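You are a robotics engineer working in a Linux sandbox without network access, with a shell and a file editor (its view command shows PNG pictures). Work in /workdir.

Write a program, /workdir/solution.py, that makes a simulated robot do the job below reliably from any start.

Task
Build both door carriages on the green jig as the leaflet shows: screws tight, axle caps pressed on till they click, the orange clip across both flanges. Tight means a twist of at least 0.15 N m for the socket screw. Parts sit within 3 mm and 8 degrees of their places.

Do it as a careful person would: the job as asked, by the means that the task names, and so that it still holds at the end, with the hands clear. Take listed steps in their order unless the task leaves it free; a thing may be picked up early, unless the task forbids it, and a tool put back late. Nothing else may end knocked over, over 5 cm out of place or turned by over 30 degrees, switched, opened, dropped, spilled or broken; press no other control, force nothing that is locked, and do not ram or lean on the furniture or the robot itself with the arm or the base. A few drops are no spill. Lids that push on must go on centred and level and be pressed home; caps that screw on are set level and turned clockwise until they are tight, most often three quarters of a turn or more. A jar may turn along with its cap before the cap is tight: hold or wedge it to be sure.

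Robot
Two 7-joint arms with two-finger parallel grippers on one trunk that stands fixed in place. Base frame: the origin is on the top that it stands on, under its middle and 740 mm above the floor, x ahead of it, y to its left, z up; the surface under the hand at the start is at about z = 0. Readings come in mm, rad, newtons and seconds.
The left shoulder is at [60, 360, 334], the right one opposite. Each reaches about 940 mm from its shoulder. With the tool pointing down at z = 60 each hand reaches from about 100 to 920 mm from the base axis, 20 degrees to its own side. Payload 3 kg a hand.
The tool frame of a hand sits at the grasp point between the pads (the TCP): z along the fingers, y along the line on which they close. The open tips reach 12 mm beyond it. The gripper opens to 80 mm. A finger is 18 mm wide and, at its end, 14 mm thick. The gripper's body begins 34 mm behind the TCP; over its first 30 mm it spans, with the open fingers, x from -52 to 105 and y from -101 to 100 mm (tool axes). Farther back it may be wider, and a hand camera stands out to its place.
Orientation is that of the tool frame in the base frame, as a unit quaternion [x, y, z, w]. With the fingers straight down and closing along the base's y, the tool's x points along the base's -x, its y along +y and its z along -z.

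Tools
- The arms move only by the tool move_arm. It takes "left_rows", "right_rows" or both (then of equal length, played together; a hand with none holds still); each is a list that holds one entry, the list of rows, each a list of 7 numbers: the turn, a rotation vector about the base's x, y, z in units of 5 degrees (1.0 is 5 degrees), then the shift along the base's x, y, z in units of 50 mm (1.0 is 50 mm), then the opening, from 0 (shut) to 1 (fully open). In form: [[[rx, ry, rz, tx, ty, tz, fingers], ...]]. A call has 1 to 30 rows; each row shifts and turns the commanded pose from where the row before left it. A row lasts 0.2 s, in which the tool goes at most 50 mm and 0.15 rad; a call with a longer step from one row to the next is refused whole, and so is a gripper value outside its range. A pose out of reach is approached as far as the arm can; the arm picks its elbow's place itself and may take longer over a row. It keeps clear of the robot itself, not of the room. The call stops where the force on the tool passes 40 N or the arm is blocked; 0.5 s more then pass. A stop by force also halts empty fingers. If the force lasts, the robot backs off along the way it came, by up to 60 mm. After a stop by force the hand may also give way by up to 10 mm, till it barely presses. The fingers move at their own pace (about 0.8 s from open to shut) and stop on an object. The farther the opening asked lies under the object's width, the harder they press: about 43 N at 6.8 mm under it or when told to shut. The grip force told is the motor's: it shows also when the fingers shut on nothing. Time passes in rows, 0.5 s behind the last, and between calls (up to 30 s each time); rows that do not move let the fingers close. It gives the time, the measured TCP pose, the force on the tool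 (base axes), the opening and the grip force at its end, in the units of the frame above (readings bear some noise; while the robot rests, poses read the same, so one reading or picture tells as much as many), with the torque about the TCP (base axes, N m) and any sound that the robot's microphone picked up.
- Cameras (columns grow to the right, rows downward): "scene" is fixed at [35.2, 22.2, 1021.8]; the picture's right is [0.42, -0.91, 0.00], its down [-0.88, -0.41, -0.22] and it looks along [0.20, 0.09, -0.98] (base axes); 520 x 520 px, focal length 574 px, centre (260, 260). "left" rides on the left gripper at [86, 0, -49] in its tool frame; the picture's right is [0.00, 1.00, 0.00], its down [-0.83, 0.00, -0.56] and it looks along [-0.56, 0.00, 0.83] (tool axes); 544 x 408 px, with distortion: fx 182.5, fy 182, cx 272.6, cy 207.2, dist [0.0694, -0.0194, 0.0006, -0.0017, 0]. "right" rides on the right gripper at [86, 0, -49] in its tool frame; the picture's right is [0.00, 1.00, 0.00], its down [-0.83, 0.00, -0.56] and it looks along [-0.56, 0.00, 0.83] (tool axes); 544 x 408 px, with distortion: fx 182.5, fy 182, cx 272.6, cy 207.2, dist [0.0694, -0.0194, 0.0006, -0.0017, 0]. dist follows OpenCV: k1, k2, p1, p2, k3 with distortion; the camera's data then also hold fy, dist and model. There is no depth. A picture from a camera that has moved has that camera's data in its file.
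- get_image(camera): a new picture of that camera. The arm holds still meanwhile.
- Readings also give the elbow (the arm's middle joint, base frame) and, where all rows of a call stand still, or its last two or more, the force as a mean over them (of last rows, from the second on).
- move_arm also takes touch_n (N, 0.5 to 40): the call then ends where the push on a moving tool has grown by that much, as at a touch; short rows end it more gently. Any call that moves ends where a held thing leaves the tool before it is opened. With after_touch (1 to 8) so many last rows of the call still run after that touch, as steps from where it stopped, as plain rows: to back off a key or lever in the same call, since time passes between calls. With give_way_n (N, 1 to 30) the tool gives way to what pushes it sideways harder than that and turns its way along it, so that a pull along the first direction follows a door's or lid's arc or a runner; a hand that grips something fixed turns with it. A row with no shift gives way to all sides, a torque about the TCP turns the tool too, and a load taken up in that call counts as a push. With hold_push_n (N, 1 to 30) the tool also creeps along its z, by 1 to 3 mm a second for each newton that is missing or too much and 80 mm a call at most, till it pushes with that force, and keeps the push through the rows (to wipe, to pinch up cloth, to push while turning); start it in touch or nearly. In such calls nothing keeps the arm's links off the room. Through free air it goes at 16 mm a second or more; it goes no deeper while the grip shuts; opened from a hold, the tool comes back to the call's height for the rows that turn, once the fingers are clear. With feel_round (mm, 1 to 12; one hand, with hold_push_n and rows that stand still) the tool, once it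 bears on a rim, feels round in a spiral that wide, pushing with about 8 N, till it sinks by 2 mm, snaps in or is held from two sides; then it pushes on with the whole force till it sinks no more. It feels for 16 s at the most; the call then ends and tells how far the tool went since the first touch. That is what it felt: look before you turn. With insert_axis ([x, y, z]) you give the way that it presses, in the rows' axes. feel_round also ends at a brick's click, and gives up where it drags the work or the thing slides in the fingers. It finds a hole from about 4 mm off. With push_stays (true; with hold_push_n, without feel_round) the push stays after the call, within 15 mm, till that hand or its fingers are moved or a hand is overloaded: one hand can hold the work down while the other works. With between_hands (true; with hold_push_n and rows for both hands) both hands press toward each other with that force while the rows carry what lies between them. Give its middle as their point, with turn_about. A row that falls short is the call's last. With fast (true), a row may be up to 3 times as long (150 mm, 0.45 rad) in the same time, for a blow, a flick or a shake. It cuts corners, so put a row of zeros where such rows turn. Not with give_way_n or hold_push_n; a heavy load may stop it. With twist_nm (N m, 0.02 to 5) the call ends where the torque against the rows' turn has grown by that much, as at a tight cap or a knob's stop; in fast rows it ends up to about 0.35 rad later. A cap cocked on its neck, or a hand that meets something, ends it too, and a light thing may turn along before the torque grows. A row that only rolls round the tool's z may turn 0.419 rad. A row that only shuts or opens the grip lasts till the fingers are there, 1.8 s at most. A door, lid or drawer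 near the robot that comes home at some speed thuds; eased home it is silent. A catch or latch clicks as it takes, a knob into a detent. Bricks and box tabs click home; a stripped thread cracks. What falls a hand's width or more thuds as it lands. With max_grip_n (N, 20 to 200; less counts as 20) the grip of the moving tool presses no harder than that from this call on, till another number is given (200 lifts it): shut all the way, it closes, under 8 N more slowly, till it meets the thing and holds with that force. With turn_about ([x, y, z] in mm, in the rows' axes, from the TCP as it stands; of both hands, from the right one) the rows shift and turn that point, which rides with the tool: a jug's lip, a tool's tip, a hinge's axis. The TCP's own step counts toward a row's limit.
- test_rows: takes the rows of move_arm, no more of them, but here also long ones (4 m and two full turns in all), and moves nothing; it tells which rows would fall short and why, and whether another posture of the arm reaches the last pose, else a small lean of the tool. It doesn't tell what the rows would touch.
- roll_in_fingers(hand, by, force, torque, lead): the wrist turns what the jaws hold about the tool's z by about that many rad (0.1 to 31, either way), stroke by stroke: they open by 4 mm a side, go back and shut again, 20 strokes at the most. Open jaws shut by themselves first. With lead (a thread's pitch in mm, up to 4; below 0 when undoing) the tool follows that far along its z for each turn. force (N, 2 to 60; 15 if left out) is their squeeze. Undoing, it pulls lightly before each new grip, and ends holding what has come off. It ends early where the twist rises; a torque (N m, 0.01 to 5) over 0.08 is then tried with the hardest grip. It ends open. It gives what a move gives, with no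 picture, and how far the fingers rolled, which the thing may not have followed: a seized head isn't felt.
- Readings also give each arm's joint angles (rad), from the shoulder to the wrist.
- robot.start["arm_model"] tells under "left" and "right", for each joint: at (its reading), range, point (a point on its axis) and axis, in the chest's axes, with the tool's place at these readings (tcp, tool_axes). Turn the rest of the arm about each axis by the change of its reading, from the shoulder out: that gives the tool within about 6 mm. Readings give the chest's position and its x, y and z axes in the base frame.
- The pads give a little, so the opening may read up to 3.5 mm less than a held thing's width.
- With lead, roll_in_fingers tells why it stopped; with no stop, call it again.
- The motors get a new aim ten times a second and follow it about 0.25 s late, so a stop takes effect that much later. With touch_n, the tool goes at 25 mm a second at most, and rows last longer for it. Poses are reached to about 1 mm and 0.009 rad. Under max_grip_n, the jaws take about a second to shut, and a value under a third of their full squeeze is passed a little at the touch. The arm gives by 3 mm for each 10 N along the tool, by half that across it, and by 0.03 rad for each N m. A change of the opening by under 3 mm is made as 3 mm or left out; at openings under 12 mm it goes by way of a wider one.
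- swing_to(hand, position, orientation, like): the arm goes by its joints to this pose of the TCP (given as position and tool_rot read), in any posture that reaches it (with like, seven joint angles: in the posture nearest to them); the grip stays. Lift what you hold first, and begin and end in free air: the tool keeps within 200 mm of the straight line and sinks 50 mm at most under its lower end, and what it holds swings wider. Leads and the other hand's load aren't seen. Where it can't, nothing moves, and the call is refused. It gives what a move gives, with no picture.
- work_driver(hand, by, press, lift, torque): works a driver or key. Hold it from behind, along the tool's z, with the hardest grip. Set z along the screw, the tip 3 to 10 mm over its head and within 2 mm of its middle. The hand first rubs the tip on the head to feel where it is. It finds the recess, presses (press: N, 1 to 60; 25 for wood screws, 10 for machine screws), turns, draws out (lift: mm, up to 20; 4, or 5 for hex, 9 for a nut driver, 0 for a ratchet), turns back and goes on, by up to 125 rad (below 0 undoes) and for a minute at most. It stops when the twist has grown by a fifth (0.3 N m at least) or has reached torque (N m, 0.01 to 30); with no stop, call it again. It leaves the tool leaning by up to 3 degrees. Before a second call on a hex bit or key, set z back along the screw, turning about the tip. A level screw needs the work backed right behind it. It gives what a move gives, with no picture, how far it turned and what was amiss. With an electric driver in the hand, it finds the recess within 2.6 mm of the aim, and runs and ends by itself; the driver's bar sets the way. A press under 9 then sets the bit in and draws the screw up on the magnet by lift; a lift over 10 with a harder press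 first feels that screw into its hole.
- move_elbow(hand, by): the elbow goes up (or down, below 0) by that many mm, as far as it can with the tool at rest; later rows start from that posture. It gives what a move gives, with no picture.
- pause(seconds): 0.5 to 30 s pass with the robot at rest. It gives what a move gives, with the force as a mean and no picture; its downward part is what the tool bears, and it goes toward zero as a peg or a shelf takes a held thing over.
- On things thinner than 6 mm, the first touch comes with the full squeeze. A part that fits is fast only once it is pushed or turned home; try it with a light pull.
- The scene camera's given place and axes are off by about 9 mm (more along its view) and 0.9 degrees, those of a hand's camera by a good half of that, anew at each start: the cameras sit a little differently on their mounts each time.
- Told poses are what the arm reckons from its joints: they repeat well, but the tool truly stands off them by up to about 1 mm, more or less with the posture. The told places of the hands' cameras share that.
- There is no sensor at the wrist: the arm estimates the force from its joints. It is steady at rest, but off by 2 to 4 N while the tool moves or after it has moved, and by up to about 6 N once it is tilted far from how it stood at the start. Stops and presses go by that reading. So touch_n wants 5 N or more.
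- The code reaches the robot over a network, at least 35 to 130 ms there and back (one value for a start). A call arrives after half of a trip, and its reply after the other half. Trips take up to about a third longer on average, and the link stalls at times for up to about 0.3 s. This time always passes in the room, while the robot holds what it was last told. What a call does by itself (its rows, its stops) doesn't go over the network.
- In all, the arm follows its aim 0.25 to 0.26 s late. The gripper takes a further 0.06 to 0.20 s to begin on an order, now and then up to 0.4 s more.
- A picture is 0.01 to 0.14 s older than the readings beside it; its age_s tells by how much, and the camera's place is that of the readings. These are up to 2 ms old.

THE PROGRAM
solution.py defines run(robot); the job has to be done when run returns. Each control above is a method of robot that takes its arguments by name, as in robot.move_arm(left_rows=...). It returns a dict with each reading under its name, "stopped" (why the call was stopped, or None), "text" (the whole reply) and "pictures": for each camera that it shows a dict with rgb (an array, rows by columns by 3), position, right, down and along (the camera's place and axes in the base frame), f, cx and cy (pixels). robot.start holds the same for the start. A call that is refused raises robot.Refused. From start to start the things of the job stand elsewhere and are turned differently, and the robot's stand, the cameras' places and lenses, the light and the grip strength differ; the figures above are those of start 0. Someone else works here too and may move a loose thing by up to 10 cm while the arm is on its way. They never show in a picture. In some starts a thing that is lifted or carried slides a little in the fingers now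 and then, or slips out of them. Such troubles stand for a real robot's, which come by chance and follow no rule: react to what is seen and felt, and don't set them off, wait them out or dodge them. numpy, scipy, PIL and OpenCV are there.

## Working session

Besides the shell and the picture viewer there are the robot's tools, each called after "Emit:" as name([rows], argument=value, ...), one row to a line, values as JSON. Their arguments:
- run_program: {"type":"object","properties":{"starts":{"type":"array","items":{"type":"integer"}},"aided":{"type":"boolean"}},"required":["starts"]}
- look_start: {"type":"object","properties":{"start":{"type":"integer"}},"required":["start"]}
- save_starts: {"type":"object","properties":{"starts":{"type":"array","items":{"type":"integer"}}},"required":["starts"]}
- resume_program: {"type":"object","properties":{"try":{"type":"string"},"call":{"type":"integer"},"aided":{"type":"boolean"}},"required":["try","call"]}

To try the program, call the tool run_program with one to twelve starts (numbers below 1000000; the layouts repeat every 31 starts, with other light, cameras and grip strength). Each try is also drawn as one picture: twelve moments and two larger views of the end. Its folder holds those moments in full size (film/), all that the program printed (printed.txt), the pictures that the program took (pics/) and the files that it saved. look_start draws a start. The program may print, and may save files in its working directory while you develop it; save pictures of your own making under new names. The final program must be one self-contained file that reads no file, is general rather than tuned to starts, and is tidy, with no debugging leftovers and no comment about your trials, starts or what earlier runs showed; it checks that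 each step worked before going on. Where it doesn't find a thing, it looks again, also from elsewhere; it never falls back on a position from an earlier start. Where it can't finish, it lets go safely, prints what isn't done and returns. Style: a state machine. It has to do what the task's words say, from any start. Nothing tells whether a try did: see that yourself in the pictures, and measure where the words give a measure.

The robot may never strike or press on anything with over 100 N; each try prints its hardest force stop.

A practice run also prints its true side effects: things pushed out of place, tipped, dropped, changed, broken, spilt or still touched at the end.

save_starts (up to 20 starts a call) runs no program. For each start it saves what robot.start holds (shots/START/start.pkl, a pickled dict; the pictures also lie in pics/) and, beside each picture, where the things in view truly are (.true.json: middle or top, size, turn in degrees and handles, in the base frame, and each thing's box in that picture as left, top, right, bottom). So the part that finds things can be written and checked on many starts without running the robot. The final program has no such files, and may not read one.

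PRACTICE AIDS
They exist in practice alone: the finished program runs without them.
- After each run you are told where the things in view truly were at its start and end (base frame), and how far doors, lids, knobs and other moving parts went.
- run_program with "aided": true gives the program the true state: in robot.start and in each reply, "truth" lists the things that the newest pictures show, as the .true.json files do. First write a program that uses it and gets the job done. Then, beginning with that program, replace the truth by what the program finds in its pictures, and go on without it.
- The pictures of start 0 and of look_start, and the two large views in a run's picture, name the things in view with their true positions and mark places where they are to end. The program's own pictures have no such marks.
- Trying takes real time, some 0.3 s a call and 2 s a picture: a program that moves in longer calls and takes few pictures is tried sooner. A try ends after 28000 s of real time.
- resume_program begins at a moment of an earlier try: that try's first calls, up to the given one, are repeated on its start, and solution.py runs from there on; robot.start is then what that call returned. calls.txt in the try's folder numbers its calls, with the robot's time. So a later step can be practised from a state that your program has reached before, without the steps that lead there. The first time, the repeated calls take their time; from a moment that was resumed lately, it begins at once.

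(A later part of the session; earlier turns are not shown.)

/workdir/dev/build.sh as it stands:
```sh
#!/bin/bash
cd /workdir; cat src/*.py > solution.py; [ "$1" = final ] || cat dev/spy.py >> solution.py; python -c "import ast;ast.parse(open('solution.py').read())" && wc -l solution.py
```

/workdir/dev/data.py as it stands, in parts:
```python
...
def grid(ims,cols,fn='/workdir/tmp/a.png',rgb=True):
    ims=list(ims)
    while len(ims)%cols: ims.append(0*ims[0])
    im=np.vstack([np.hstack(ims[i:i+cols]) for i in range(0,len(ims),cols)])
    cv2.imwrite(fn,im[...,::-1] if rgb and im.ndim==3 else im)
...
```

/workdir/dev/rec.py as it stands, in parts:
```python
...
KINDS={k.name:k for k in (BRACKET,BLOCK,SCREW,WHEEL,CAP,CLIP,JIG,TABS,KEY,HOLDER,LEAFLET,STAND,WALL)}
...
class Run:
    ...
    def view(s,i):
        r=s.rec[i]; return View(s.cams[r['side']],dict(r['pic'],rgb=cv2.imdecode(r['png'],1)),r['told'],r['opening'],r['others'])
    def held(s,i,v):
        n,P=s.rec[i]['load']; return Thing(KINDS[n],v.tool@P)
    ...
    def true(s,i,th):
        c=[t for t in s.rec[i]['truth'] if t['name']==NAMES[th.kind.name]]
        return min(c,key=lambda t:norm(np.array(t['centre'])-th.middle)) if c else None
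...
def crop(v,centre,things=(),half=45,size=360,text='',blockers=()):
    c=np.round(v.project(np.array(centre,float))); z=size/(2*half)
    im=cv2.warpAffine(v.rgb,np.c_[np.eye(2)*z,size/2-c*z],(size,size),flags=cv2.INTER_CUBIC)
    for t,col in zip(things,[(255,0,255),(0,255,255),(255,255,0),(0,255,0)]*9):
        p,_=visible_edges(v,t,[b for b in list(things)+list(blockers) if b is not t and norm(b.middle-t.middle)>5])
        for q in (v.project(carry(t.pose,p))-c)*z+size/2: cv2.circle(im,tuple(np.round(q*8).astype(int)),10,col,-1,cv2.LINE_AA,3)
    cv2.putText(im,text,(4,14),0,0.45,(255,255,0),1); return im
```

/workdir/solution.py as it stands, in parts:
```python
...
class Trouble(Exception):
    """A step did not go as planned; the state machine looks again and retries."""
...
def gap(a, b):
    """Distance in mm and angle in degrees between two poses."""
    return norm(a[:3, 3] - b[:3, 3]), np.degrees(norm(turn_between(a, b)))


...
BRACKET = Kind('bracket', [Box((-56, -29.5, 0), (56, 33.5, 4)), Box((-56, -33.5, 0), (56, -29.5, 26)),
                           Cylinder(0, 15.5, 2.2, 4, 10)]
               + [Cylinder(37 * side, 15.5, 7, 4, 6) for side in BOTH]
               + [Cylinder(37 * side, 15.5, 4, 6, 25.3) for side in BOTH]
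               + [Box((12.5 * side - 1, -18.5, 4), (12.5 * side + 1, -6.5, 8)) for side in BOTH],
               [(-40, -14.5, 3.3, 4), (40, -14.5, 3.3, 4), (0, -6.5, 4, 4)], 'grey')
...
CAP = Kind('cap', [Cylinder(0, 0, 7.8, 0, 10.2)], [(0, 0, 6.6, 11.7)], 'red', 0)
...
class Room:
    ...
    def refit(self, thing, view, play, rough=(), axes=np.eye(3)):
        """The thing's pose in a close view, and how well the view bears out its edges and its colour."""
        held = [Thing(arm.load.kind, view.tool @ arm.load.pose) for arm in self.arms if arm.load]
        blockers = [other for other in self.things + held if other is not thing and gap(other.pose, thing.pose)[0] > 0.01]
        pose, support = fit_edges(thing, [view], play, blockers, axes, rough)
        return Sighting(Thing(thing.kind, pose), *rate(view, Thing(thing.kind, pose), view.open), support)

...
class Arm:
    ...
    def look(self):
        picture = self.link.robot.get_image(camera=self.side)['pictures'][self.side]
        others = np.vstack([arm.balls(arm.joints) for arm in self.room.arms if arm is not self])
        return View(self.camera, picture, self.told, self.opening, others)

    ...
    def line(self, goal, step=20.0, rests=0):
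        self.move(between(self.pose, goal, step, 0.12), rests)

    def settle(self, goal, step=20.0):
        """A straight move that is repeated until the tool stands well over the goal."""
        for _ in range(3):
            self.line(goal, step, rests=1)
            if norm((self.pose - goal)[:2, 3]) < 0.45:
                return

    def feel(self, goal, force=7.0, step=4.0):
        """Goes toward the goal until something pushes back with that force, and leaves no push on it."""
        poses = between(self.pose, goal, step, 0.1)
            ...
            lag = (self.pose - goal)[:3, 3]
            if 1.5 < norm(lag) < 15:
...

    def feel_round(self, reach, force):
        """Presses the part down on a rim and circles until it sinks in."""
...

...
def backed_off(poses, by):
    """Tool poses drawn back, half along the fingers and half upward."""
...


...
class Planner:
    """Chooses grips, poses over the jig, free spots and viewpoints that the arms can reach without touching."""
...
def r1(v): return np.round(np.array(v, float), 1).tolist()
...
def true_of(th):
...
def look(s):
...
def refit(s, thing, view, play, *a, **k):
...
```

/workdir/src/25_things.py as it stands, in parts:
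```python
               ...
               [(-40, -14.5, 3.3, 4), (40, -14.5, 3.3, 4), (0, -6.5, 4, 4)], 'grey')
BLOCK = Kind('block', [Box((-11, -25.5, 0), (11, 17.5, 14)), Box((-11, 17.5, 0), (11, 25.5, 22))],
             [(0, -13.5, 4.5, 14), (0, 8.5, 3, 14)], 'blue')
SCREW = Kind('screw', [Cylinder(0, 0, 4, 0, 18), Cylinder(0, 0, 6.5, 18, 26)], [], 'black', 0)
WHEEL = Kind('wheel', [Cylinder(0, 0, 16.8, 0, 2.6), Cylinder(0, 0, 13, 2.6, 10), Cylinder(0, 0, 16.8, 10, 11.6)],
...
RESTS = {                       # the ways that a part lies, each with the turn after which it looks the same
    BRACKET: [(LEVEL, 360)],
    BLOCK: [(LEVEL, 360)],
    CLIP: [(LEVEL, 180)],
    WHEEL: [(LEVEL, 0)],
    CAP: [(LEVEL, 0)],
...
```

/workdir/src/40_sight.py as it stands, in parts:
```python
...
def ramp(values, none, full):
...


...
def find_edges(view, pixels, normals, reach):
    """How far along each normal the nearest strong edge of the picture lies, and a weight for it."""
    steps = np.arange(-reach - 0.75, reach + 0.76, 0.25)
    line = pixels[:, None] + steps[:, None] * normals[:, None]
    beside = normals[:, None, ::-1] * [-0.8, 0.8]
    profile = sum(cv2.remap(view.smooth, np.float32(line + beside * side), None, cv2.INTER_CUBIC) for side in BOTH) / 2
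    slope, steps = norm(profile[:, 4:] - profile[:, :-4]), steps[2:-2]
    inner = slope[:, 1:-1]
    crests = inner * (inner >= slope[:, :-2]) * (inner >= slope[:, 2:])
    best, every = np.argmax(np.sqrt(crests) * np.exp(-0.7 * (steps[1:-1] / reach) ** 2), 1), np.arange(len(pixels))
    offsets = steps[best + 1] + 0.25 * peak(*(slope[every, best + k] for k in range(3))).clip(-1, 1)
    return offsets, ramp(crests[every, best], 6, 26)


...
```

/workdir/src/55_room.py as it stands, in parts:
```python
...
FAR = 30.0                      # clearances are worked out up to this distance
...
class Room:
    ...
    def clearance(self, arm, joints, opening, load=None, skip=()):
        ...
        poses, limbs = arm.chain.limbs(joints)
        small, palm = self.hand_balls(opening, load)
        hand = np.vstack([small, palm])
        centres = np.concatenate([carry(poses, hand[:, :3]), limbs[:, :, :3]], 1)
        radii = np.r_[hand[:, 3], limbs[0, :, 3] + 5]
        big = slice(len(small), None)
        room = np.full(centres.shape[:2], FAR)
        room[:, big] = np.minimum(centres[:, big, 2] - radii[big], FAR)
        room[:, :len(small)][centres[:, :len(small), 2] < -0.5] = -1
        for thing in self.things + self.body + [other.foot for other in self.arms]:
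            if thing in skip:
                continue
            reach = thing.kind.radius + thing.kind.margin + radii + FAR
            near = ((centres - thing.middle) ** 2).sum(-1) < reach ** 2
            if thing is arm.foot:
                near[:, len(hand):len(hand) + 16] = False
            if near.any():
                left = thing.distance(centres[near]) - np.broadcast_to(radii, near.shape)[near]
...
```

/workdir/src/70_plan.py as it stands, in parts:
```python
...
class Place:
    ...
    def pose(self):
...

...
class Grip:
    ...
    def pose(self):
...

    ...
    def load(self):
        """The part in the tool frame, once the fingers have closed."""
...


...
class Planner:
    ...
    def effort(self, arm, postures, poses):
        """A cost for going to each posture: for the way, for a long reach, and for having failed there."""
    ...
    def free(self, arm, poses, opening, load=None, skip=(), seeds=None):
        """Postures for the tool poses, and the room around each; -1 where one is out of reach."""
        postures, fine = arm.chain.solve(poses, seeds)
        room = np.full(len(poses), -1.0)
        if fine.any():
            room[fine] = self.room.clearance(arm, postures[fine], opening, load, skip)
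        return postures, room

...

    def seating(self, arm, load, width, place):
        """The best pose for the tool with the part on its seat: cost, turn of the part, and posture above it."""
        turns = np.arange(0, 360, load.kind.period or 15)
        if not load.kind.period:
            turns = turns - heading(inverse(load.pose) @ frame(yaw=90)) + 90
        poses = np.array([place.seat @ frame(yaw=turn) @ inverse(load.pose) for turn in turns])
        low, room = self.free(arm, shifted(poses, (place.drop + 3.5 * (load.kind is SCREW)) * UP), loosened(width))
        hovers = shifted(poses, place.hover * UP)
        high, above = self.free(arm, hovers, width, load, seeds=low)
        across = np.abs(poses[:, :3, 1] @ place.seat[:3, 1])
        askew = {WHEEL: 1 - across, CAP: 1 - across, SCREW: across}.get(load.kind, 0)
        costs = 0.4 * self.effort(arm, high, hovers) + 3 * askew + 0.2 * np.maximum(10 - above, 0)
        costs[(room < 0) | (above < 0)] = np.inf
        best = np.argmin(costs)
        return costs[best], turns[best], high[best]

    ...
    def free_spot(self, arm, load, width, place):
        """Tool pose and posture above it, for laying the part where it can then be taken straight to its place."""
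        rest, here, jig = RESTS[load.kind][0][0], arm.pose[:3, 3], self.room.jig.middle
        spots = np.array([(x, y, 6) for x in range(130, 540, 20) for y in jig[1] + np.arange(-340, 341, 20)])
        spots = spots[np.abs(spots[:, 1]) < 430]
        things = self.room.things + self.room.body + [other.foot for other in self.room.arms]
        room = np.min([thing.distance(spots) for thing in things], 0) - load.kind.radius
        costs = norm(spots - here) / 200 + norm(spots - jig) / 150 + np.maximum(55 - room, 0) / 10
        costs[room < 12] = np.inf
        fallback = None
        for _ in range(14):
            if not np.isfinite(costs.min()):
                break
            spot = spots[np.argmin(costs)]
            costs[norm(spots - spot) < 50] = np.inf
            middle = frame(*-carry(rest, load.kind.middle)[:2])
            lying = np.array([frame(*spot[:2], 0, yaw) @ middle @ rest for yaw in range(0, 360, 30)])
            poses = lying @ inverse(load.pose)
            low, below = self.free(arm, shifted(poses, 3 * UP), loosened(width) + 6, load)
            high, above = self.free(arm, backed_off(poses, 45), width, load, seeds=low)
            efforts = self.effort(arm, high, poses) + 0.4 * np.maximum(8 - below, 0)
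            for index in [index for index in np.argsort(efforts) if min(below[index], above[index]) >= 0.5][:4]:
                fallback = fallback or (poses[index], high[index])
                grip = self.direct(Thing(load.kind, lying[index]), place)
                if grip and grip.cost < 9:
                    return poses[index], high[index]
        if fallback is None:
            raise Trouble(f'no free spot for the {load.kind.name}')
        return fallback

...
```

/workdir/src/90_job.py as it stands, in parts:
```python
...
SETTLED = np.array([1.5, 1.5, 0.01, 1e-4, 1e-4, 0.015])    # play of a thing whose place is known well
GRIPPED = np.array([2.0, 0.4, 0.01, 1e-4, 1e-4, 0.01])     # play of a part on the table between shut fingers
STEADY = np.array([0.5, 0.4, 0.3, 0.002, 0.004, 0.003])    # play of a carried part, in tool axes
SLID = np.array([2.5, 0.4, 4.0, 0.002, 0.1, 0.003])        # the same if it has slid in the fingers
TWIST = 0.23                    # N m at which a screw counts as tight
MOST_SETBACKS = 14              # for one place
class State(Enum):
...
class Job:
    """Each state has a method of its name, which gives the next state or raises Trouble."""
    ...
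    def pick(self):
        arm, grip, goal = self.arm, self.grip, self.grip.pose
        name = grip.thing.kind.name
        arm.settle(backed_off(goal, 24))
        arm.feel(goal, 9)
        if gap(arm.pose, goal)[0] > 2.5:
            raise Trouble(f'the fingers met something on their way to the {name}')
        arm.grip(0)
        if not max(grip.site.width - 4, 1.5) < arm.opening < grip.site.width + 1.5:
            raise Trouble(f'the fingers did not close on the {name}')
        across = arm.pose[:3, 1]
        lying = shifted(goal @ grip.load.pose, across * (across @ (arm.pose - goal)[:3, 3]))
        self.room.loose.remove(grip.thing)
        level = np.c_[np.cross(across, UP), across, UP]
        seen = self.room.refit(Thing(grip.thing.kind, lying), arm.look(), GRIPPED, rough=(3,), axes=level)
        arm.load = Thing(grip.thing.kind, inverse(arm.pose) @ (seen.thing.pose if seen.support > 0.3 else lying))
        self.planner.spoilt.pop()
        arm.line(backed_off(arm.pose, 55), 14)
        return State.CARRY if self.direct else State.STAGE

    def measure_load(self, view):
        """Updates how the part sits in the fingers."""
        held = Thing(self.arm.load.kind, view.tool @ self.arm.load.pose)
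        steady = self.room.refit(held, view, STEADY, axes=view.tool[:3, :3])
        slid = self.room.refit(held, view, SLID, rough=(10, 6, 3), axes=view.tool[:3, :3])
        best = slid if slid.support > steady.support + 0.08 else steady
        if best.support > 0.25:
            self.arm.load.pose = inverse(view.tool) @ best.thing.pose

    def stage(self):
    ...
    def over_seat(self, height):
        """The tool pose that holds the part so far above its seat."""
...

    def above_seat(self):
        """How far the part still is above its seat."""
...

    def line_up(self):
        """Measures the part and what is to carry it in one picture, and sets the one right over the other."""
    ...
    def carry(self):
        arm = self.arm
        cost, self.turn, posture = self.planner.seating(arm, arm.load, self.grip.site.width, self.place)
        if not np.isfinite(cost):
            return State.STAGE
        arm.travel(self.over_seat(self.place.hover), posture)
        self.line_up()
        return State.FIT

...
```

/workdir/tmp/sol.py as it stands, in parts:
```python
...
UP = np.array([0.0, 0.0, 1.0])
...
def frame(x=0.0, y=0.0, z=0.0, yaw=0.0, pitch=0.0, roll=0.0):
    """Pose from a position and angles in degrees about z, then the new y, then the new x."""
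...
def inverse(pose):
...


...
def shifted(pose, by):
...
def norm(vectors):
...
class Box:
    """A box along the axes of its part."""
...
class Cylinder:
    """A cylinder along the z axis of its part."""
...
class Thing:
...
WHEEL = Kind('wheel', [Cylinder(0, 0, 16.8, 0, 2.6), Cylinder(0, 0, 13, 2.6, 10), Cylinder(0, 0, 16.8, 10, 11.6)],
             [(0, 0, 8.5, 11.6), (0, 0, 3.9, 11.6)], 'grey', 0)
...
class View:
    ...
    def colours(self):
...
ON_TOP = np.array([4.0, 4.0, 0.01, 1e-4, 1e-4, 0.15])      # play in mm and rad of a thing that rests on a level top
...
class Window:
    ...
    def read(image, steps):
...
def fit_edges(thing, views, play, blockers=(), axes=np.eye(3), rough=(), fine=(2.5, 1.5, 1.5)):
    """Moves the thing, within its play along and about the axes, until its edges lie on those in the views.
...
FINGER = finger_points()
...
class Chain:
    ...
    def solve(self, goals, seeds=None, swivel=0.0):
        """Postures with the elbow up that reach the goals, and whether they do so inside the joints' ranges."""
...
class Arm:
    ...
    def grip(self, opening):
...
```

```bash
cd /workdir; python - <<'E'
p='/workdir/src/70_plan.py'; s=open(p).read()
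s=s.replace('''    def seating(self, arm, load, width, place):
''','''    def seating(self, arm, load, width, place, least=0.0):
''')
s=s.replace('''        costs = 0.4 * self.effort(arm, high, hovers) + 3 * askew + 0.2 * np.maximum(10 - above, 0)
        costs[(room < 0) | (above < 0)] = np.inf
''','''        costs = 0.4 * self.effort(arm, high, hovers) + 3 * askew + 0.2 * np.maximum(10 - above, 0) - 3 * np.minimum(room, 0)
        costs[np.minimum(room, above) < least] = np.inf
''')
s=s.replace('''        """Postures for the tool poses, and the room around each; -1 where one is out of reach."""
        postures, fine = arm.chain.solve(poses, seeds)
        room = np.full(len(poses), -1.0)
''','''        """Postures for the tool poses, and the room around each; far below 0 where one is out of reach."""
        postures, fine = arm.chain.solve(poses, seeds)
        room = np.full(len(poses), -FAR)
''')
s=s.replace('''            poses = lying @ inverse(load.pose)
            low,''','''            poses = lying @ inverse(load.pose)
            poses = shifted(poses, max(0.5 - carry(poses[0], FINGER)[:, 2].min(), 0) * UP)
            low,''')
open(p,'w').write(s)
p='/workdir/src/55_room.py'; s=open(p).read()
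s=s.replace('''        room[:, :len(small)][centres[:, :len(small), 2] < -0.5] = -1
''','''        room[:, :len(small)][centres[:, :len(small), 2] < -0.5] = -FAR
''')
open(p,'w').write(s)
p='/workdir/src/25_things.py'; s=open(p).read()
s=s.replace("Cylinder(0, 0, 4, 0, 18), Cylinder(0, 0, 6.5, 18, 26)","Cylinder(0, 0, 3.5, 0, 18), Cylinder(0, 0, 6.4, 18, 26)")
open(p,'w').write(s)
p='/workdir/src/90_job.py'; s=open(p).read()
s=s.replace("self.grip.site.width, self.place)\n        if not np","self.grip.site.width, self.place, -2)\n        if not np")
open(p,'w').write(s)
E
cat > tmp/u6.py <<'E'
exec(open('/workdir/dev/rec.py').read())
# free in-hand fits relative to truth-free references: how far along the ray does a loose fit move?
LOOSE=np.array([4,1,4,.002,.004,.003])
for name in sys.argv[1:]:
  R=Run(name); res={}
  for i,r in enumerate(R.rec):
    if r['state']=='PICK' and R.rec[i+1]['load']: kind=KINDS[R.rec[i+1]['load'][0]]; P0=R.rec[i+1]['load'][1]; L=None
    if r['state'] in('PICK','CARRY','FIT') and (r['load'] or R.rec[i+1]['load']):
        v=R.view(i); h=Thing(kind,v.tool@P0)
        if r['state']=='PICK':
            h.pose[2,3]=RESTS[kind][0][0][2,3]; P,s=fit_edges(h,[v],np.array([2,2,.01,1e-4,1e-4,.01]),rough=(4,)); P0=inverse(v.tool)@P; h=Thing(kind,P)
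        P,s=fit_edges(h,[v],LOOSE,axes=v.tool[:3,:3],rough=(8,4)); P1,s1=fit_edges(h,[v],np.array([.4,.4,5,.003,.003,.003]),rough=(10,5))
        t=R.true(i,h); res.setdefault(kind.name,[]).append(f"{i}{r['state'][0]} loose {(P-h.pose)[:3,3]@v.tool[:3,:3]} {s:.2f} grav {(P1-h.pose)[:3,3]} {s1:.2f} true {t['centre']-Thing(kind,P1).middle if t else ''}")
  for k in res: print(k); print('\n'.join(res[k][-9:]))
E
python tmp/u6.py 025_start3 | sed 's/  */ /g'
```

```text
bracket
21P loose [-0.1 0. 0.1] 0.54 grav [ 0.1 -0. -0.1] 0.54 true [-0.4 0.8 0.1]
22C loose [-0.2 0.1 0.4] 0.56 grav [ 0.1 -0.2 -0.3] 0.56 true [0.3 0.7 0.5]
23F loose [-0.1 0. 0.3] 0.51 grav [-0. -0.1 -0.2] 0.50 true [-0.1 0.7 -0.1]
28P loose [-0.1 0.1 0.2] 0.55 grav [ 0. 0.1 -0.2] 0.54 true [-0.5 0.1 0.2]
29C loose [-0. 0.1 0.4] 0.55 grav [ 0.1 0.1 -0.4] 0.55 true [-0.2 0.8 0.2]
30F loose [0.1 0.1 0.2] 0.58 grav [ 0. 0.1 -0.1] 0.59 true [-0.6 0.7 0.5]
block
82P loose [-2. 0. 1.5] 0.60 grav [-0.3 0.5 -1. ] 0.51 true [0.3 0.3 1. ]
85P loose [-2.1 0. 1.5] 0.58 grav [-0.3 0.6 -1. ] 0.49 true [-0.3 0.7 1. ]
89P loose [-2. 0. 1.6] 0.62 grav [-0.3 0.6 -1.1] 0.53 true [-0. 0.3 1.2]
93P loose [-1.9 0.1 1.5] 0.64 grav [-0.4 0.6 -1.1] 0.55 true [-0.8 0.6 1.1]
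94C loose [-2.4 -0. 1.7] 0.67 grav [ 0.6 0. -1.1] 0.51 true [-1. 0.8 1.2]
95F loose [-1.8 0. 1.5] 0.68 grav [ 0.6 0. -1.1] 0.58 true [-1.1 0.6 1. ]
98P loose [-2.5 -0.4 2.1] 0.75 grav [ 0.2 0.2 -1.2] 0.62 true [0.3 0.1 1.2]
99C loose [-2.6 -0.4 2.1] 0.83 grav [-0.1 0.2 -1.1] 0.62 true [1.1 0.6 0.6]
100F loose [-2.4 -0.4 1.9] 0.53 grav [-0.2 0.1 -0.4] 0.39 true [0.7 1.2 0.4]
screw
103P loose [-3.9 0.3 2.2] 0.36 grav [-0. -0. -0.1] 0.29 true [-0.4 0.5 0.7]
106P loose [-1.1 0. 0.8] 0.51 grav [-0. -0.1 -0.9] 0.49 true [-0.3 1.1 1.5]
107C loose [-1.7 0. 1.6] 0.36 grav [-0.1 0. -0.4] 0.28 true [0.6 1.2 0.8]
108F loose [-3.3 0.1 2.3] 0.38 grav [-0.1 -0.1 -0.5] 0.40 true [0.2 1.1 0.6]
113P loose [-0. -0. 0.] 0.45 grav [-0. 0. 0.] 0.44 true [0.8 1.4 0.6]
116P loose [-1.2 0. 1. ] 0.44 grav [-0. -0.1 -1.2] 0.44 true [0.4 0.9 1.8]
117C loose [-1.5 0.2 1.8] 0.46 grav [-0.1 -0.1 -0.7] 0.38 true [0.2 0.3 0.5]
118F loose [-5.6 0.2 4.1] 0.52 grav [-0. -0.1 -0.8] 0.41 true [-0. 0.1 0.9]
wheel
128P loose [-4.4 0.2 2. ] 0.38 grav [-0.1 0. 0.1] 0.29 true [1. 0.3 0.1]
129C loose [-2.7 0.1 0.7] 0.48 grav [-0.1 -0.4 1. ] 0.35 true [-0.1 -0.3 -1.4]
130F loose [-2.7 0.1 0.7] 0.49 grav [-0.1 -0.4 1. ] 0.35 true [-0.5 -0.6 -0.6]
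139P loose [-0.6 0.1 0.5] 0.45 grav [-0. -0.1 -0.2] 0.45 true [-0.6 1.4 0.4]
140C loose [-0.5 0. 0.5] 0.45 grav [-0. -0.1 -0.2] 0.45 true [-0.7 1.4 0.1]
141F loose [-0.6 -0. 0.6] 0.50 grav [-0. -0.1 -0.2] 0.49 true [-0.1 0.9 0.8]
147P loose [-0.3 -0. 0.3] 0.36 grav [ 0.1 -0. -0.1] 0.37 true [-1.2 0.6 0.3]
148C loose [ 0. -0.1 4.5] 0.48 grav [-0. 0. -4.5] 0.48 true [ 0.3 0.9 -0. ]
149F loose [ 0. -0.1 4.5] 0.51 grav [-0. 0. -4.6] 0.51 true [0.3 1.2 0.3]
cap
166C loose [-0.9 -0.1 0.6] 0.58 grav [-0.1 -0.1 0. ] 0.54 true [0.1 0.8 1.1]
167F loose [-0.5 -0.2 0.3] 0.41 grav [-0.1 -0. 0.1] 0.41 true [-0.1 0.2 1.3]
170P loose [-1.3 -0. 1. ] 0.49 grav [ 0. -0.1 -0.1] 0.48 true [-0.8 0.8 1. ]
171C loose [ 0.1 -0.1 0.2] 0.49 grav [-0.1 0. -0.3] 0.48 true [-0.6 0.9 1.6]
172F loose [-1.1 -0.1 0.7] 0.44 grav [-0.1 -0. -0. ] 0.42 true [0.3 0.6 1.1]
175P loose [-0.4 -0. 0.2] 0.55 grav [ 0. -0.1 -0.3] 0.54 true [ 0.4 -0.1 1.2]
179P loose [-1.2 -0. 0.9] 0.46 grav [-0. -0. -0.1] 0.42 true [-0.6 -0.1 1. ]
180C loose [-1.6 -0.1 1.2] 0.56 grav [-0. -0.1 -0. ] 0.49 true [-0.6 -0.1 1. ]
181F loose [-1.6 -0.1 1.2] 0.48 grav [-0.1 -0. -0.3] 0.40 true [0.1 0.1 1.8]
clip
184P loose [ 0.2 -0. -0.2] 0.54 grav [-0. -0. 0.1] 0.54 true [-0.2 1.2 0.1]
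185C loose [ 0.3 0. -0.1] 0.75 grav [ 0. 0.1 -0. ] 0.75 true [-0.4 -0.2 0.6]
186F loose [ 0.2 -0. -0.1] 0.78 grav [-0. 0.1 -0. ] 0.77 true [0.1 0.2 0.7]
```

```bash
cd /workdir; cat > tmp/u7.py <<'E'
exec(open('/workdir/dev/rec.py').read())
ims=[]
for name,I in (('025_start3',(127,128)),('025_start6',(77,78,86,87))):
  R=Run(name)
  for i in I:
    v=R.view(i); r=R.rec[i]
    th=min((Thing(KINDS[n],P) for n,P,d in r['loose']),key=lambda t:norm(t.middle-v.tool[:3,3])) if r['state']=='APPROACH' else Thing(WHEEL,v.tool@R.rec[i+1]['load'][1])
    t=R.true(i,th); th.pose[2,3]=0
    P,s=fit_edges(th,[v],ON_TOP,rough=(6,3)); T=Thing(WHEEL,P); P2,s2=fit_edges(Thing(WHEEL,frame(*t['centre'][:2])),[v],ON_TOP)
    print(i,r['state'],th.middle,T.middle,round(s,2),P2[:2,3],round(s2,2),t['centre'])
    im=crop(v,T.middle,[T],half=45,size=315,text=str(i)); ims.append(im)
    v.rgb=np.dstack([v.colours['grey']]*3); ims.append(crop(v,T.middle,[T],half=45,size=315))
grid(ims,4)
E
python tmp/u7.py
```

```text
127 APPROACH [437.5  90.6   5.8] [437.5  90.7   5.8] 0.58 [437.5  90.8] 0.58 [437.0, 91.0, 6.0]
128 PICK [438.2  90.6   5.8] [436.1  91.7   5.8] 0.28 [437.1  91.7] 0.25 [437.0, 92.0, 6.0]
77 APPROACH [494.5 411.8   5.8] [494.4 411.7   5.8] 0.65 [494.4 411.7] 0.64 [494.0, 413.0, 6.0]
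78 PICK [497.5 409.7   5.8] [496.1 410.9   5.8] 0.41 [495.6 412. ] 0.26 [495.0, 413.0, 6.0]
86 APPROACH [451.3 258.7   5.8] [451.2 258.6   5.8] 0.62 [451.  258.7] 0.63 [451.0, 260.0, 6.0]
87 PICK [452.9 258.5   5.8] [451.5 259.1   5.8] 0.37 [451.4 259.1] 0.36 [451.0, 261.0, 6.0]
```

View /workdir/tmp/a.png

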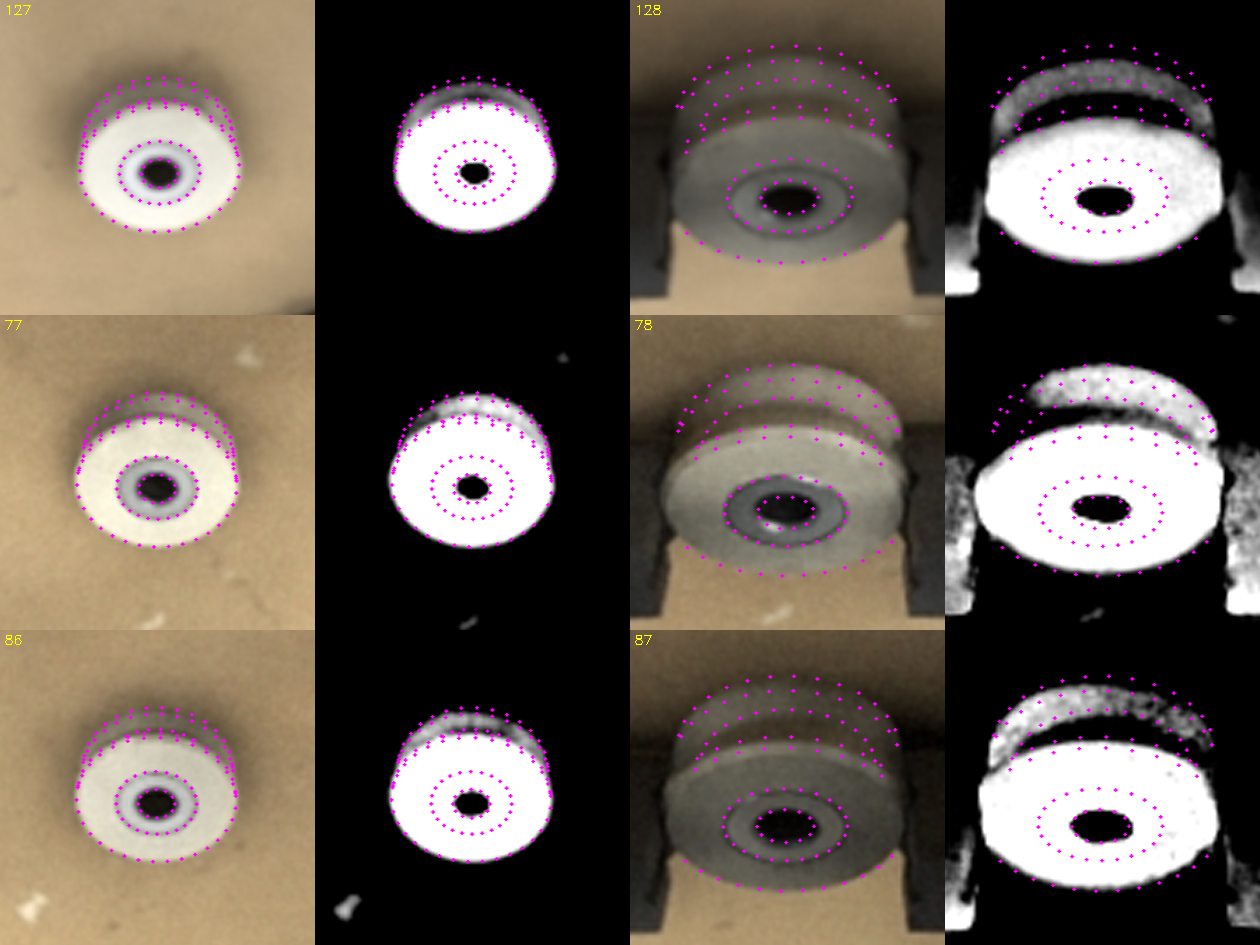

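```bash
cd /workdir; python - <<'E'
p='/workdir/src/25_things.py'; s=open(p).read()
s=s.replace("[Box((-11, -25.5, 0), (11, 17.5, 14)), Box((-11, 17.5, 0), (11, 25.5, 22))]","[Box((-10.7, -25.1, 0.3), (10.7, 17.7, 13.7)), Box((-10.7, 17.7, 0.3), (10.7, 25.1, 21.7))]")
open(p,'w').write(s)
p='/workdir/src/40_sight.py'; s=open(p).read()
s=s.replace("    return offsets, ramp(crests[every, best], 6, 26)","    shade = np.maximum(170 / (profile.mean((1, 2)) + 60), 1)\n    return offsets, ramp(crests[every, best] * shade, 6, 26)")
open(p,'w').write(s)
E
sed -i 's/,rough=(4,)); P0/,fine=(3,2,1.5)); P0/' tmp/u6.py; python tmp/u6.py 025_start3 | sed 's/  */ /g' | sed -n '8,50p' | awk 'NR%2==1'; cat tmp/t2.py | head -30
```

```text
block
85P loose [-0.9 -0. 0.7] 0.70 grav [-0.2 0.3 -0.5] 0.69 true [-0.4 1.1 0.5]
93P loose [-0.9 -0. 0.7] 0.75 grav [-0.2 0.3 -0.5] 0.73 true [-0.9 1.1 0.5]
95F loose [-0.8 -0. 0.6] 0.81 grav [ 0.3 -0. -0.5] 0.78 true [-0.6 0.5 0.4]
99C loose [-1.6 -0. 0.7] 0.78 grav [-0.1 -0. -0.2] 0.65 true [-0.4 0.5 -0.3]
screw
106P loose [-1.2 0. 0.8] 0.62 grav [-0.1 -0.1 -0.8] 0.60 true [-0.3 1. 1.4]
108F loose [-3.4 0.1 2.3] 0.46 grav [-0.1 -0.1 -0.4] 0.50 true [0.2 1.1 0.6]
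116P loose [-1.5 0. 1.1] 0.54 grav [-0.1 -0.2 -1.1] 0.53 true [0.4 0.8 1.7]
118F loose [-3.7 0.1 2.9] 0.58 grav [-0. -0. -0.7] 0.46 true [-0. 0.1 0.9]
128P loose [-2.5 0.1 2.1] 0.43 grav [ 0.2 -0.1 -0.8] 0.31 true [-1. 1.3 1. ]
130F loose [-0.9 -0. 0.7] 0.50 grav [-0.1 -0.2 -0.2] 0.48 true [-0.6 1.1 0.5]
140C loose [-0.6 0. 0.5] 0.45 grav [-0. -0.1 -0.2] 0.45 true [-0.7 1.4 0.1]
147P loose [-0.3 -0. 0.3] 0.39 grav [ 0.1 -0. -0.1] 0.38 true [-1.2 0.6 0.3]
149F loose [-0. -0.1 4.5] 0.51 grav [-0.1 0. -4.6] 0.51 true [0.3 1.2 0.4]
166C loose [-0.9 0.1 0.6] 0.60 grav [ 0. -0. -0.] 0.57 true [0.2 0.8 1.2]
170P loose [-1.2 -0. 0.9] 0.55 grav [ 0. -0.1 -0. ] 0.53 true [-0.8 0.8 0.9]
172F loose [-1. -0.1 0.7] 0.52 grav [-0.1 -0.1 -0.1] 0.50 true [0.3 0.6 1.1]
179P loose [-1.2 0.1 0.9] 0.53 grav [ 0. -0.1 -0.1] 0.49 true [-0.5 -0.1 1. ]
181F loose [-1.8 0. 1.4] 0.53 grav [-0. -0.1 -0.2] 0.46 true [0.2 0.1 1.7]
184P loose [ 0.1 -0. -0.1] 0.64 grav [-0. -0. 0.] 0.64 true [-0.2 1.1 0.1]
186F loose [ 0.3 -0. -0.1] 0.80 grav [-0. 0.1 -0. ] 0.76 true [0.1 0.2 0.7]
import sys; sys.path.insert(0,'/workdir/dev')
from data import *
S=load(); np.set_printoptions(suppress=True,linewidth=200,precision=1)
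from sol import *
stat={}; sp=S.spot_things; cur={}
def spy(view,kind,*a,**k):
    r=sp(view,kind,*a,**k)
    if kind in RESTS:
        for s in r:
            d=min(norm(t.middle-s.thing.middle) for t in cur['TH'] if t.kind is kind)
            stat.setdefault((kind.name,d<kind.radius*.5+6),[]).append((s.outline,s.shown,s.support,s.score,d,norm(s.thing.middle-view.eye),s.sound))
    return r
S.spot_things=spy
for k in map(int,sys.argv[1:]) if sys.argv[1:] else range(12):
    st,V,T=calibrated(S,k); TH=cur['TH']=truth_things(S,T); t0=time.time()
    class R: start=st
    link=Link(R); room=Room(); arms=[Arm(link,room,s) for s in ('right','left')]
    ok=room.learn_fixtures(V); t1=time.time()
    lf=[t for t in T if t['name']=='leaflet' and t['centre'][0]<800][0]; L=room.fixtures[1].pose@frame(96.5)
    h=[t for t in TH if t.kind is HOLDER][0]; H=room.fixtures[-1].pose@frame(-50)
    for v in V: room.observe(v)
    print(k,ok,'leaflet',L[:2,3]-lf['centre'][:2],round(heading(L)-90-lf['yaw'],1),'holder',H[:2,3]-h.pose[:2,3],round(heading(H)-heading(h.pose),1),'time',round(t1-t0,1),round(time.time()-t1,1),end=' ')
    left=list(room.loose); errs=[]
    for t in TH:
        if t.kind not in RESTS: continue
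        m=min([o for o in left if o.kind is t.kind],key=lambda o:norm(o.middle-t.middle),default=None)
        if m is None or norm(m.middle-t.middle)>12: print('\n   MISSED',t.kind.name,t.middle,end=''); continue
        left.remove(m); d=norm(m.middle-t.middle); errs.append(d); p=t.kind.period
        a=(heading(m.pose)-heading(t.pose)+p/2)%p-p/2 if p else 0
        if d>2.2 or abs(a)>3: print('\n   off',t.kind.name,t.middle,m.middle-t.middle,round(a),round(m.doubt,1),end='')
```

```bash
cd /workdir; python - <<'E'
p='/workdir/src/90_job.py'; s=open(p).read()
s=s.replace('''STEADY = np.array([0.5, 0.4, 0.3, 0.002, 0.004, 0.003])    # play of a carried part, in tool axes
SLID = np.array([2.5, 0.4, 4.0, 0.002, 0.1, 0.003])        # the same if it has slid in the fingers
''','''STEADY = np.array([0.2, 0.2, 0.2, 0.002, 0.002, 0.003])    # play of a carried part
SLID = np.array([0.2, 0.2, 5.0, 0.002, 0.002, 0.003])      # the same if it has slid down in the fingers
''')
s=s.replace('''arm.look(), GRIPPED, rough=(3,), axes=level)''','''arm.look(), GRIPPED, axes=level)''')
s=s.replace('''GRIPPED = np.array([2.0, 0.4,''','''GRIPPED = np.array([1.0, 0.3,''')
s=s.replace('''        steady = self.room.refit(held, view, STEADY, axes=view.tool[:3, :3])
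        slid = self.room.refit(held, view, SLID, rough=(10, 6, 3), axes=view.tool[:3, :3])
        best = slid if slid.support > steady.support + 0.08 else steady
        if best.support > 0.25:
            self.arm.load.pose = inverse(view.tool) @ best.thing.pose
''','''        steady, slid = self.room.refit(held, view, STEADY), self.room.refit(held, view, SLID, rough=(10, 6, 3))
        if slid.support > max(steady.support + 0.08, 0.25) and gap(slid.thing.pose, held.pose)[0] > 1.3:
            self.arm.load.pose = inverse(view.tool) @ slid.thing.pose
''')
open(p,'w').write(s)
E
dev/build.sh; cat >> solution.py <<'E'

_lay=lay_out
def lay_out(jig): return [p for p in _lay(jig) if p.kind in (BRACKET,CAP)]
Planner.will_be_stranded=lambda *a: False
K=int(os.getcwd().split('start')[1]); _fit=Job.fit; N=[0]
def fit(s):
    arm,place,clicks=s.arm,s.place,s.link.clicks
    if place.kind is not CAP: return _fit(s)
    s.line_up(); off=(1.0,1.5,2.2,3.0)[N[0]%4]; a=np.random.uniform(0,6.28); N[0]+=1
    arm.settle(shifted(s.over_seat(11),[off*np.cos(a),off*np.sin(a),0]))
    def lower(h,f,st): arm.feel(shifted(arm.pose,(h-s.above_seat())*UP),f,st)
    def rep(): return f"{r1((arm.pose-s.over_seat(0))[:3,3])} c{s.link.clicks-clicks}"
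    lower(0,7,2); o=f'{K%2} off {off} touch {rep()}'
    if K%2: lower(-4,20,1); o+=' press '+rep()
    if s.link.clicks==clicks: arm.feel_round(4,25); o+=' round '+rep()
    arm.look(); o+=' '+true_of(Thing(CAP,place.seat)); print(o)
    if s.link.clicks==clicks: raise Trouble('no click')
    arm.grip(22); arm.line(backed_off(arm.pose,40),10,rests=1); return State.CHECK
Job.fit=fit; MOST_SETBACKS=3
E
```

```text
1911 solution.py
```

Emit:
run_program(starts=[7,8,9,10], aided=true)

```text
start 7: the program ran to its end; ended at 348 s after 227 calls; force stops 0; side effects: none; picture: runs/026_start7/film.png
truly, at the start (base frame, mm): roller bracket middle [197.0, 526.0, 13.0], turned -16.0 degrees; anti-jump block middle [467.0, 133.0, 11.0], turned -99.0 degrees; door wheel middle [129.0, 170.0, 6.0], turned 27.0 degrees; door wheel middle [224.0, 250.0, 6.0], turned 170.0 degrees; roller bracket middle [507.0, 527.0, 13.0], turned -51.0 degrees; anti-jump block middle [152.0, -58.0, 11.0], turned -135.0 degrees; door wheel middle [466.0, 678.0, 6.0], turned -111.0 degrees; door wheel middle [318.0, 681.0, 6.0], turned -79.0 degrees; pair clip middle [448.0, 14.0, 9.0], turned 58.0 degrees; socket screw middle [273.0, -233.0, 5.0], turned -115.0 degrees; axle cap middle [372.0, -73.0, 6.0], turned 139.0 degrees; socket screw middle [278.0, -317.0, 5.0], turned 135.0 degrees; axle cap middle [233.0, 76.0, 6.0], turned -6.0 degrees; axle cap middle [289.0, -52.0, 6.0], turned 59.0 degrees; leaflet middle [647.0, 161.0, 133.0], turned -91.0 degrees; hex key middle [424.0, -248.0, 54.0], turned -81.0 degrees
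truly, at the end (base frame, mm): roller bracket middle [316.0, 105.0, 31.0], turned -90.0 degrees; anti-jump block middle [467.0, 133.0, 11.0], turned -99.0 degrees; door wheel middle [224.0, 250.0, 6.0], turned 170.0 degrees; roller bracket middle [317.0, 255.0, 31.0], turned -90.0 degrees; anti-jump block middle [152.0, -58.0, 11.0], turned -135.0 degrees; pair clip middle [448.0, 14.0, 9.0], turned 58.0 degrees; socket screw middle [273.0, -233.0, 5.0], turned -115.0 degrees; axle cap middle [332.0, 68.0, 43.0], turned 76.0 degrees; axle cap middle [332.0, 142.0, 43.0], turned 167.0 degrees; socket screw middle [278.0, -317.0, 5.0], turned 135.0 degrees
1 off 1.0 touch [0.1, -0.2, 5.5] c0 press [-0.1, 0.4, -0.0] c1 TRUE d=[-0.7, -0.6, 1.4] yaw=104.0 tilt=0
1 off 1.5 touch [0.5, 1.7, 6.7] c0 press [0.5, 1.1, -0.3] c1 TRUE d=[0.3, 0.2, 1.4] yaw=70.0 tilt=0
1 off 2.2 touch [1.7, 0.8, 6.8] c0 press [2.3, 1.2, 6.4] c0 round [-0.4, 0.8, -0.4] c1 TRUE d=[-0.1, 0.6, 1.4] yaw=168.0 tilt=1
1 off 3.0 touch [-2.1, 1.9, 6.8] c0 press [-2.0, 1.6, 6.7] c0 round [-0.4, -0.4, -0.2] c1 TRUE d=[-0.1, -0.7, 1.4] yaw=76.0 tilt=0
Both carriages are built.
clock 348 real 514 cpu 21 calls 227 stage 2 search 0 approach 8

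start 8: the program ran to its end; ended at 75 s after 47 calls; force stops 0; side effects: none; picture: runs/026_start8/film.png
truly, at the start (base frame, mm): roller bracket middle [216.0, 293.0, 13.0], turned -22.0 degrees; anti-jump block middle [172.0, -42.0, 11.0], turned -66.0 degrees; door wheel middle [288.0, 460.0, 6.0], turned -156.0 degrees; door wheel middle [376.0, 512.0, 6.0], turned -146.0 degrees; roller bracket middle [387.0, 316.0, 13.0], turned -176.0 degrees; anti-jump block middle [223.0, 54.0, 11.0], turned 55.0 degrees; door wheel middle [505.0, 123.0, 6.0], turned 131.0 degrees; door wheel middle [300.0, 526.0, 6.0], turned -170.0 degrees; pair clip middle [415.0, 126.0, 9.0], turned 93.0 degrees; socket screw middle [460.0, -111.0, 5.0], turned 29.0 degrees; axle cap middle [258.0, -201.0, 6.0], turned -21.0 degrees; axle cap middle [444.0, -52.0, 6.0], turned -82.0 degrees; socket screw middle [296.0, 95.0, 24.0], turned 110.0 degrees; axle cap middle [485.0, -379.0, 6.0], turned 55.0 degrees; axle cap middle [234.0, -250.0, 6.0], turned -106.0 degrees; leaflet middle [652.0, 94.0, 133.0], turned -91.0 degrees
truly, at the end (base frame, mm): roller bracket middle [216.0, 293.0, 13.0], turned -22.0 degrees; anti-jump block middle [172.0, -42.0, 11.0], turned -66.0 degrees; door wheel middle [288.0, 460.0, 6.0], turned -156.0 degrees; door wheel middle [376.0, 512.0, 6.0], turned -146.0 degrees; roller bracket middle [387.0, 316.0, 13.0], turned -176.0 degrees; anti-jump block middle [223.0, 54.0, 11.0], turned 55.0 degrees; door wheel middle [505.0, 123.0, 6.0], turned 131.0 degrees; door wheel middle [300.0, 526.0, 6.0], turned -170.0 degrees; pair clip middle [415.0, 126.0, 9.0], turned 93.0 degrees; socket screw middle [460.0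, -111.0, 5.0], turned 29.0 degrees; axle cap middle [258.0, -201.0, 6.0], turned -21.0 degrees; axle cap middle [444.0, -52.0, 6.0], turned -82.0 degrees; socket screw middle [296.0, 95.0, 24.0], turned 110.0 degrees; axle cap middle [485.0, -379.0, 6.0], turned 55.0 degrees; axle cap middle [234.0, -250.0, 6.0], turned -106.0 degrees; screw holder middle [488.0, -227.0, 16.0], turned -90.0 degrees
ion.py", line 1847, in run
    state = job.step(state)
  File "solution.py", line 1894, in step
    new = _step(s, state)
  File "solution.py", line 1565, in step
    return getattr(self, state.name.lower())()
           ~~~~~~~~~~~~~~~~~~~~~~~~~~~~~~~~~^^
  File "solution.py", line 1624, in choose
    self.grip, self.direct = self.planner.fetch([thing], self.place_for(thing.kind))
                                                         ~~~~~~~~~~~~~~^^^^^^^^^^^^
  File "solution.py", line 1636, in place_for
    return next((place for place in places if not place.part), places[-1])
                                                               ~~~~~~^^^^
IndexError: list index out of range

clock 75 real 101 cpu 11 calls 47 stage 0 search 0 approach 0

start 9: the program ran to its end; ended at 331 s after 218 calls; force stops 0; side effects: none; picture: runs/026_start9/film.png
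truly, at the start (base frame, mm): roller bracket middle [174.0, 196.0, 13.0], turned -76.0 degrees; anti-jump block middle [460.0, 114.0, 11.0], turned 1.0 degrees; door wheel middle [428.0, 191.0, 6.0], turned -2.0 degrees; door wheel middle [414.0, 548.0, 6.0], turned -81.0 degrees; roller bracket middle [283.0, 512.0, 13.0], turned -74.0 degrees; anti-jump block middle [504.0, -226.0, 11.0], turned -140.0 degrees; door wheel middle [538.0, 530.0, 6.0], turned 36.0 degrees; door wheel middle [486.0, 451.0, 6.0], turned -23.0 degrees; pair clip middle [259.0, -146.0, 9.0], turned -111.0 degrees; socket screw middle [211.0, -48.0, 5.0], turned -145.0 degrees; axle cap middle [194.0, -54.0, 6.0], turned 43.0 degrees; axle cap middle [204.0, -97.0, 6.0], turned 43.0 degrees; socket screw middle [505.0, -60.0, 5.0], turned 54.0 degrees; axle cap middle [214.0, 15.0, 6.0], turned -80.0 degrees; axle cap middle [459.0, 26.0, 6.0], turned -47.0 degrees; leaflet middle [639.0, 86.0, 133.0], turned -93.0 degrees
truly, at the end (base frame, mm): roller bracket middle [317.0, 204.0, 31.0], turned -91.0 degrees; anti-jump block middle [460.0, 114.0, 11.0], turned 1.0 degrees; door wheel middle [428.0, 191.0, 6.0], turned -2.0 degrees; roller bracket middle [316.0, 55.0, 31.0], turned -90.0 degrees; anti-jump block middle [504.0, -226.0, 11.0], turned -140.0 degrees; door wheel middle [538.0, 530.0, 6.0], turned 36.0 degrees; door wheel middle [486.0, 451.0, 6.0], turned -23.0 degrees; pair clip middle [259.0, -146.0, 9.0], turned -111.0 degrees; socket screw middle [211.0, -48.0, 5.0], turned -145.0 degrees; axle cap middle [332.0, 18.0, 43.0], turned 115.0 degrees; axle cap middle [332.0, 167.0, 43.0], turned 61.0 degrees; socket screw middle [505.0, -60.0, 5.0], turned 54.0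 degrees; axle cap middle [332.0, 92.0, 43.0], turned -156.0 degrees; axle cap middle [332.0, 241.0, 43.0], turned 13.0 degrees
1 off 1.0 touch [1.0, 0.2, 6.7] c0 press [0.8, -0.3, 6.6] c0 round [-0.3, -0.1, -0.3] c1 TRUE d=[0.1, 0.9, 1.4] yaw=13.0 tilt=0
1 off 1.5 touch [0.2, -1.0, 1.3] c0 press [-0.5, -0.8, -0.0] c1 TRUE d=[0.4, -0.3, 1.4] yaw=61.0 tilt=0
1 off 2.2 touch [-3.1, 0.4, 6.4] c0 press [-2.7, 0.0, 6.4] c0 round [-0.6, 0.3, -0.4] c1 TRUE d=[0.4, 0.9, 1.4] yaw=-155.0 tilt=0
1 off 3.0 touch [2.8, -2.9, 6.9] c0 press [3.0, -3.9, 5.7] c0 round [0.1, -1.2, -1.6] c1 TRUE d=[0.6, 0.4, 0.4] yaw=116.0 tilt=4
Both carriages are built.
clock 331 real 475 cpu 19 calls 218 stage 1 search 0 approach 7

start 10: the program ran to its end; ended at 383 s after 244 calls; force stops 0; side effects: none; picture: runs/026_start10/film.png
truly, at the start (base frame, mm): roller bracket middle [245.0, 306.0, 13.0], turned 8.0 degrees; anti-jump block middle [195.0, -225.0, 11.0], turned 29.0 degrees; door wheel middle [169.0, 60.0, 6.0], turned -58.0 degrees; door wheel middle [345.0, 350.0, 6.0], turned 150.0 degrees; roller bracket middle [255.0, 464.0, 13.0], turned 75.0 degrees; anti-jump block middle [236.0, 61.0, 11.0], turned 25.0 degrees; door wheel middle [493.0, 410.0, 6.0], turned 157.0 degrees; door wheel middle [411.0, 306.0, 6.0], turned 119.0 degrees; pair clip middle [437.0, -109.0, 9.0], turned 134.0 degrees; socket screw middle [466.0, -219.0, 5.0], turned -158.0 degrees; axle cap middle [503.0, -138.0, 6.0], turned 81.0 degrees; axle cap middle [262.0, -337.0, 6.0], turned -117.0 degrees; socket screw middle [301.0, -364.0, 5.0], turned -118.0 degrees; axle cap middle [231.0, -81.0, 6.0], turned -170.0 degrees; axle cap middle [343.0, -453.0, 6.0],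 turned 134.0 degrees; leaflet middle [596.0, 105.0, 133.0], turned -90.0 degrees
truly, at the end (base frame, mm): roller bracket middle [316.0, -95.0, 31.0], turned -90.0 degrees; anti-jump block middle [195.0, -225.0, 11.0], turned 29.0 degrees; door wheel middle [169.0, 60.0, 6.0], turned -58.0 degrees; roller bracket middle [316.0, 55.0, 31.0], turned -90.0 degrees; anti-jump block middle [236.0, 61.0, 11.0], turned 25.0 degrees; pair clip middle [437.0, -109.0, 9.0], turned 134.0 degrees; socket screw middle [466.0, -219.0, 5.0], turned -158.0 degrees; axle cap middle [332.0, -58.0, 43.0], turned 110.0 degrees; axle cap middle [332.0, -132.0, 43.0], turned -71.0 degrees; socket screw middle [301.0, -364.0, 5.0], turned -118.0 degrees; hex key middle [470.0, -406.0, 54.0], turned -61.0 degrees; screw holder middle [446.0, -362.0, 16.0], turned -61.0 degrees
0 off 1.0 touch [0.1, 0.7, 0.8] c0 round [0.5, 0.7, -0.8] c1 TRUE d=[0.2, -0.4, 1.4] yaw=-95.0 tilt=0
0 off 1.5 touch [-0.4, -0.9, 1.2] c0 round [-0.7, -0.3, -0.1] c1 TRUE d=[-0.1, -0.8, 1.4] yaw=-135.0 tilt=0
0 off 2.2 touch [1.6, -2.3, 6.9] c0 round [-0.2, -0.2, -0.1] c1 TRUE d=[-0.4, -0.9, 1.4] yaw=110.0 tilt=0
0 off 3.0 touch [-2.3, -0.4, 7.0] c0 round [0.1, 1.5, 0.1] c1 TRUE d=[0.1, 0.7, 1.4] yaw=-71.0 tilt=0
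Both carriages are built.
clock 383 real 543 cpu 23 calls 244 stage 3 search 0 approach 10
```

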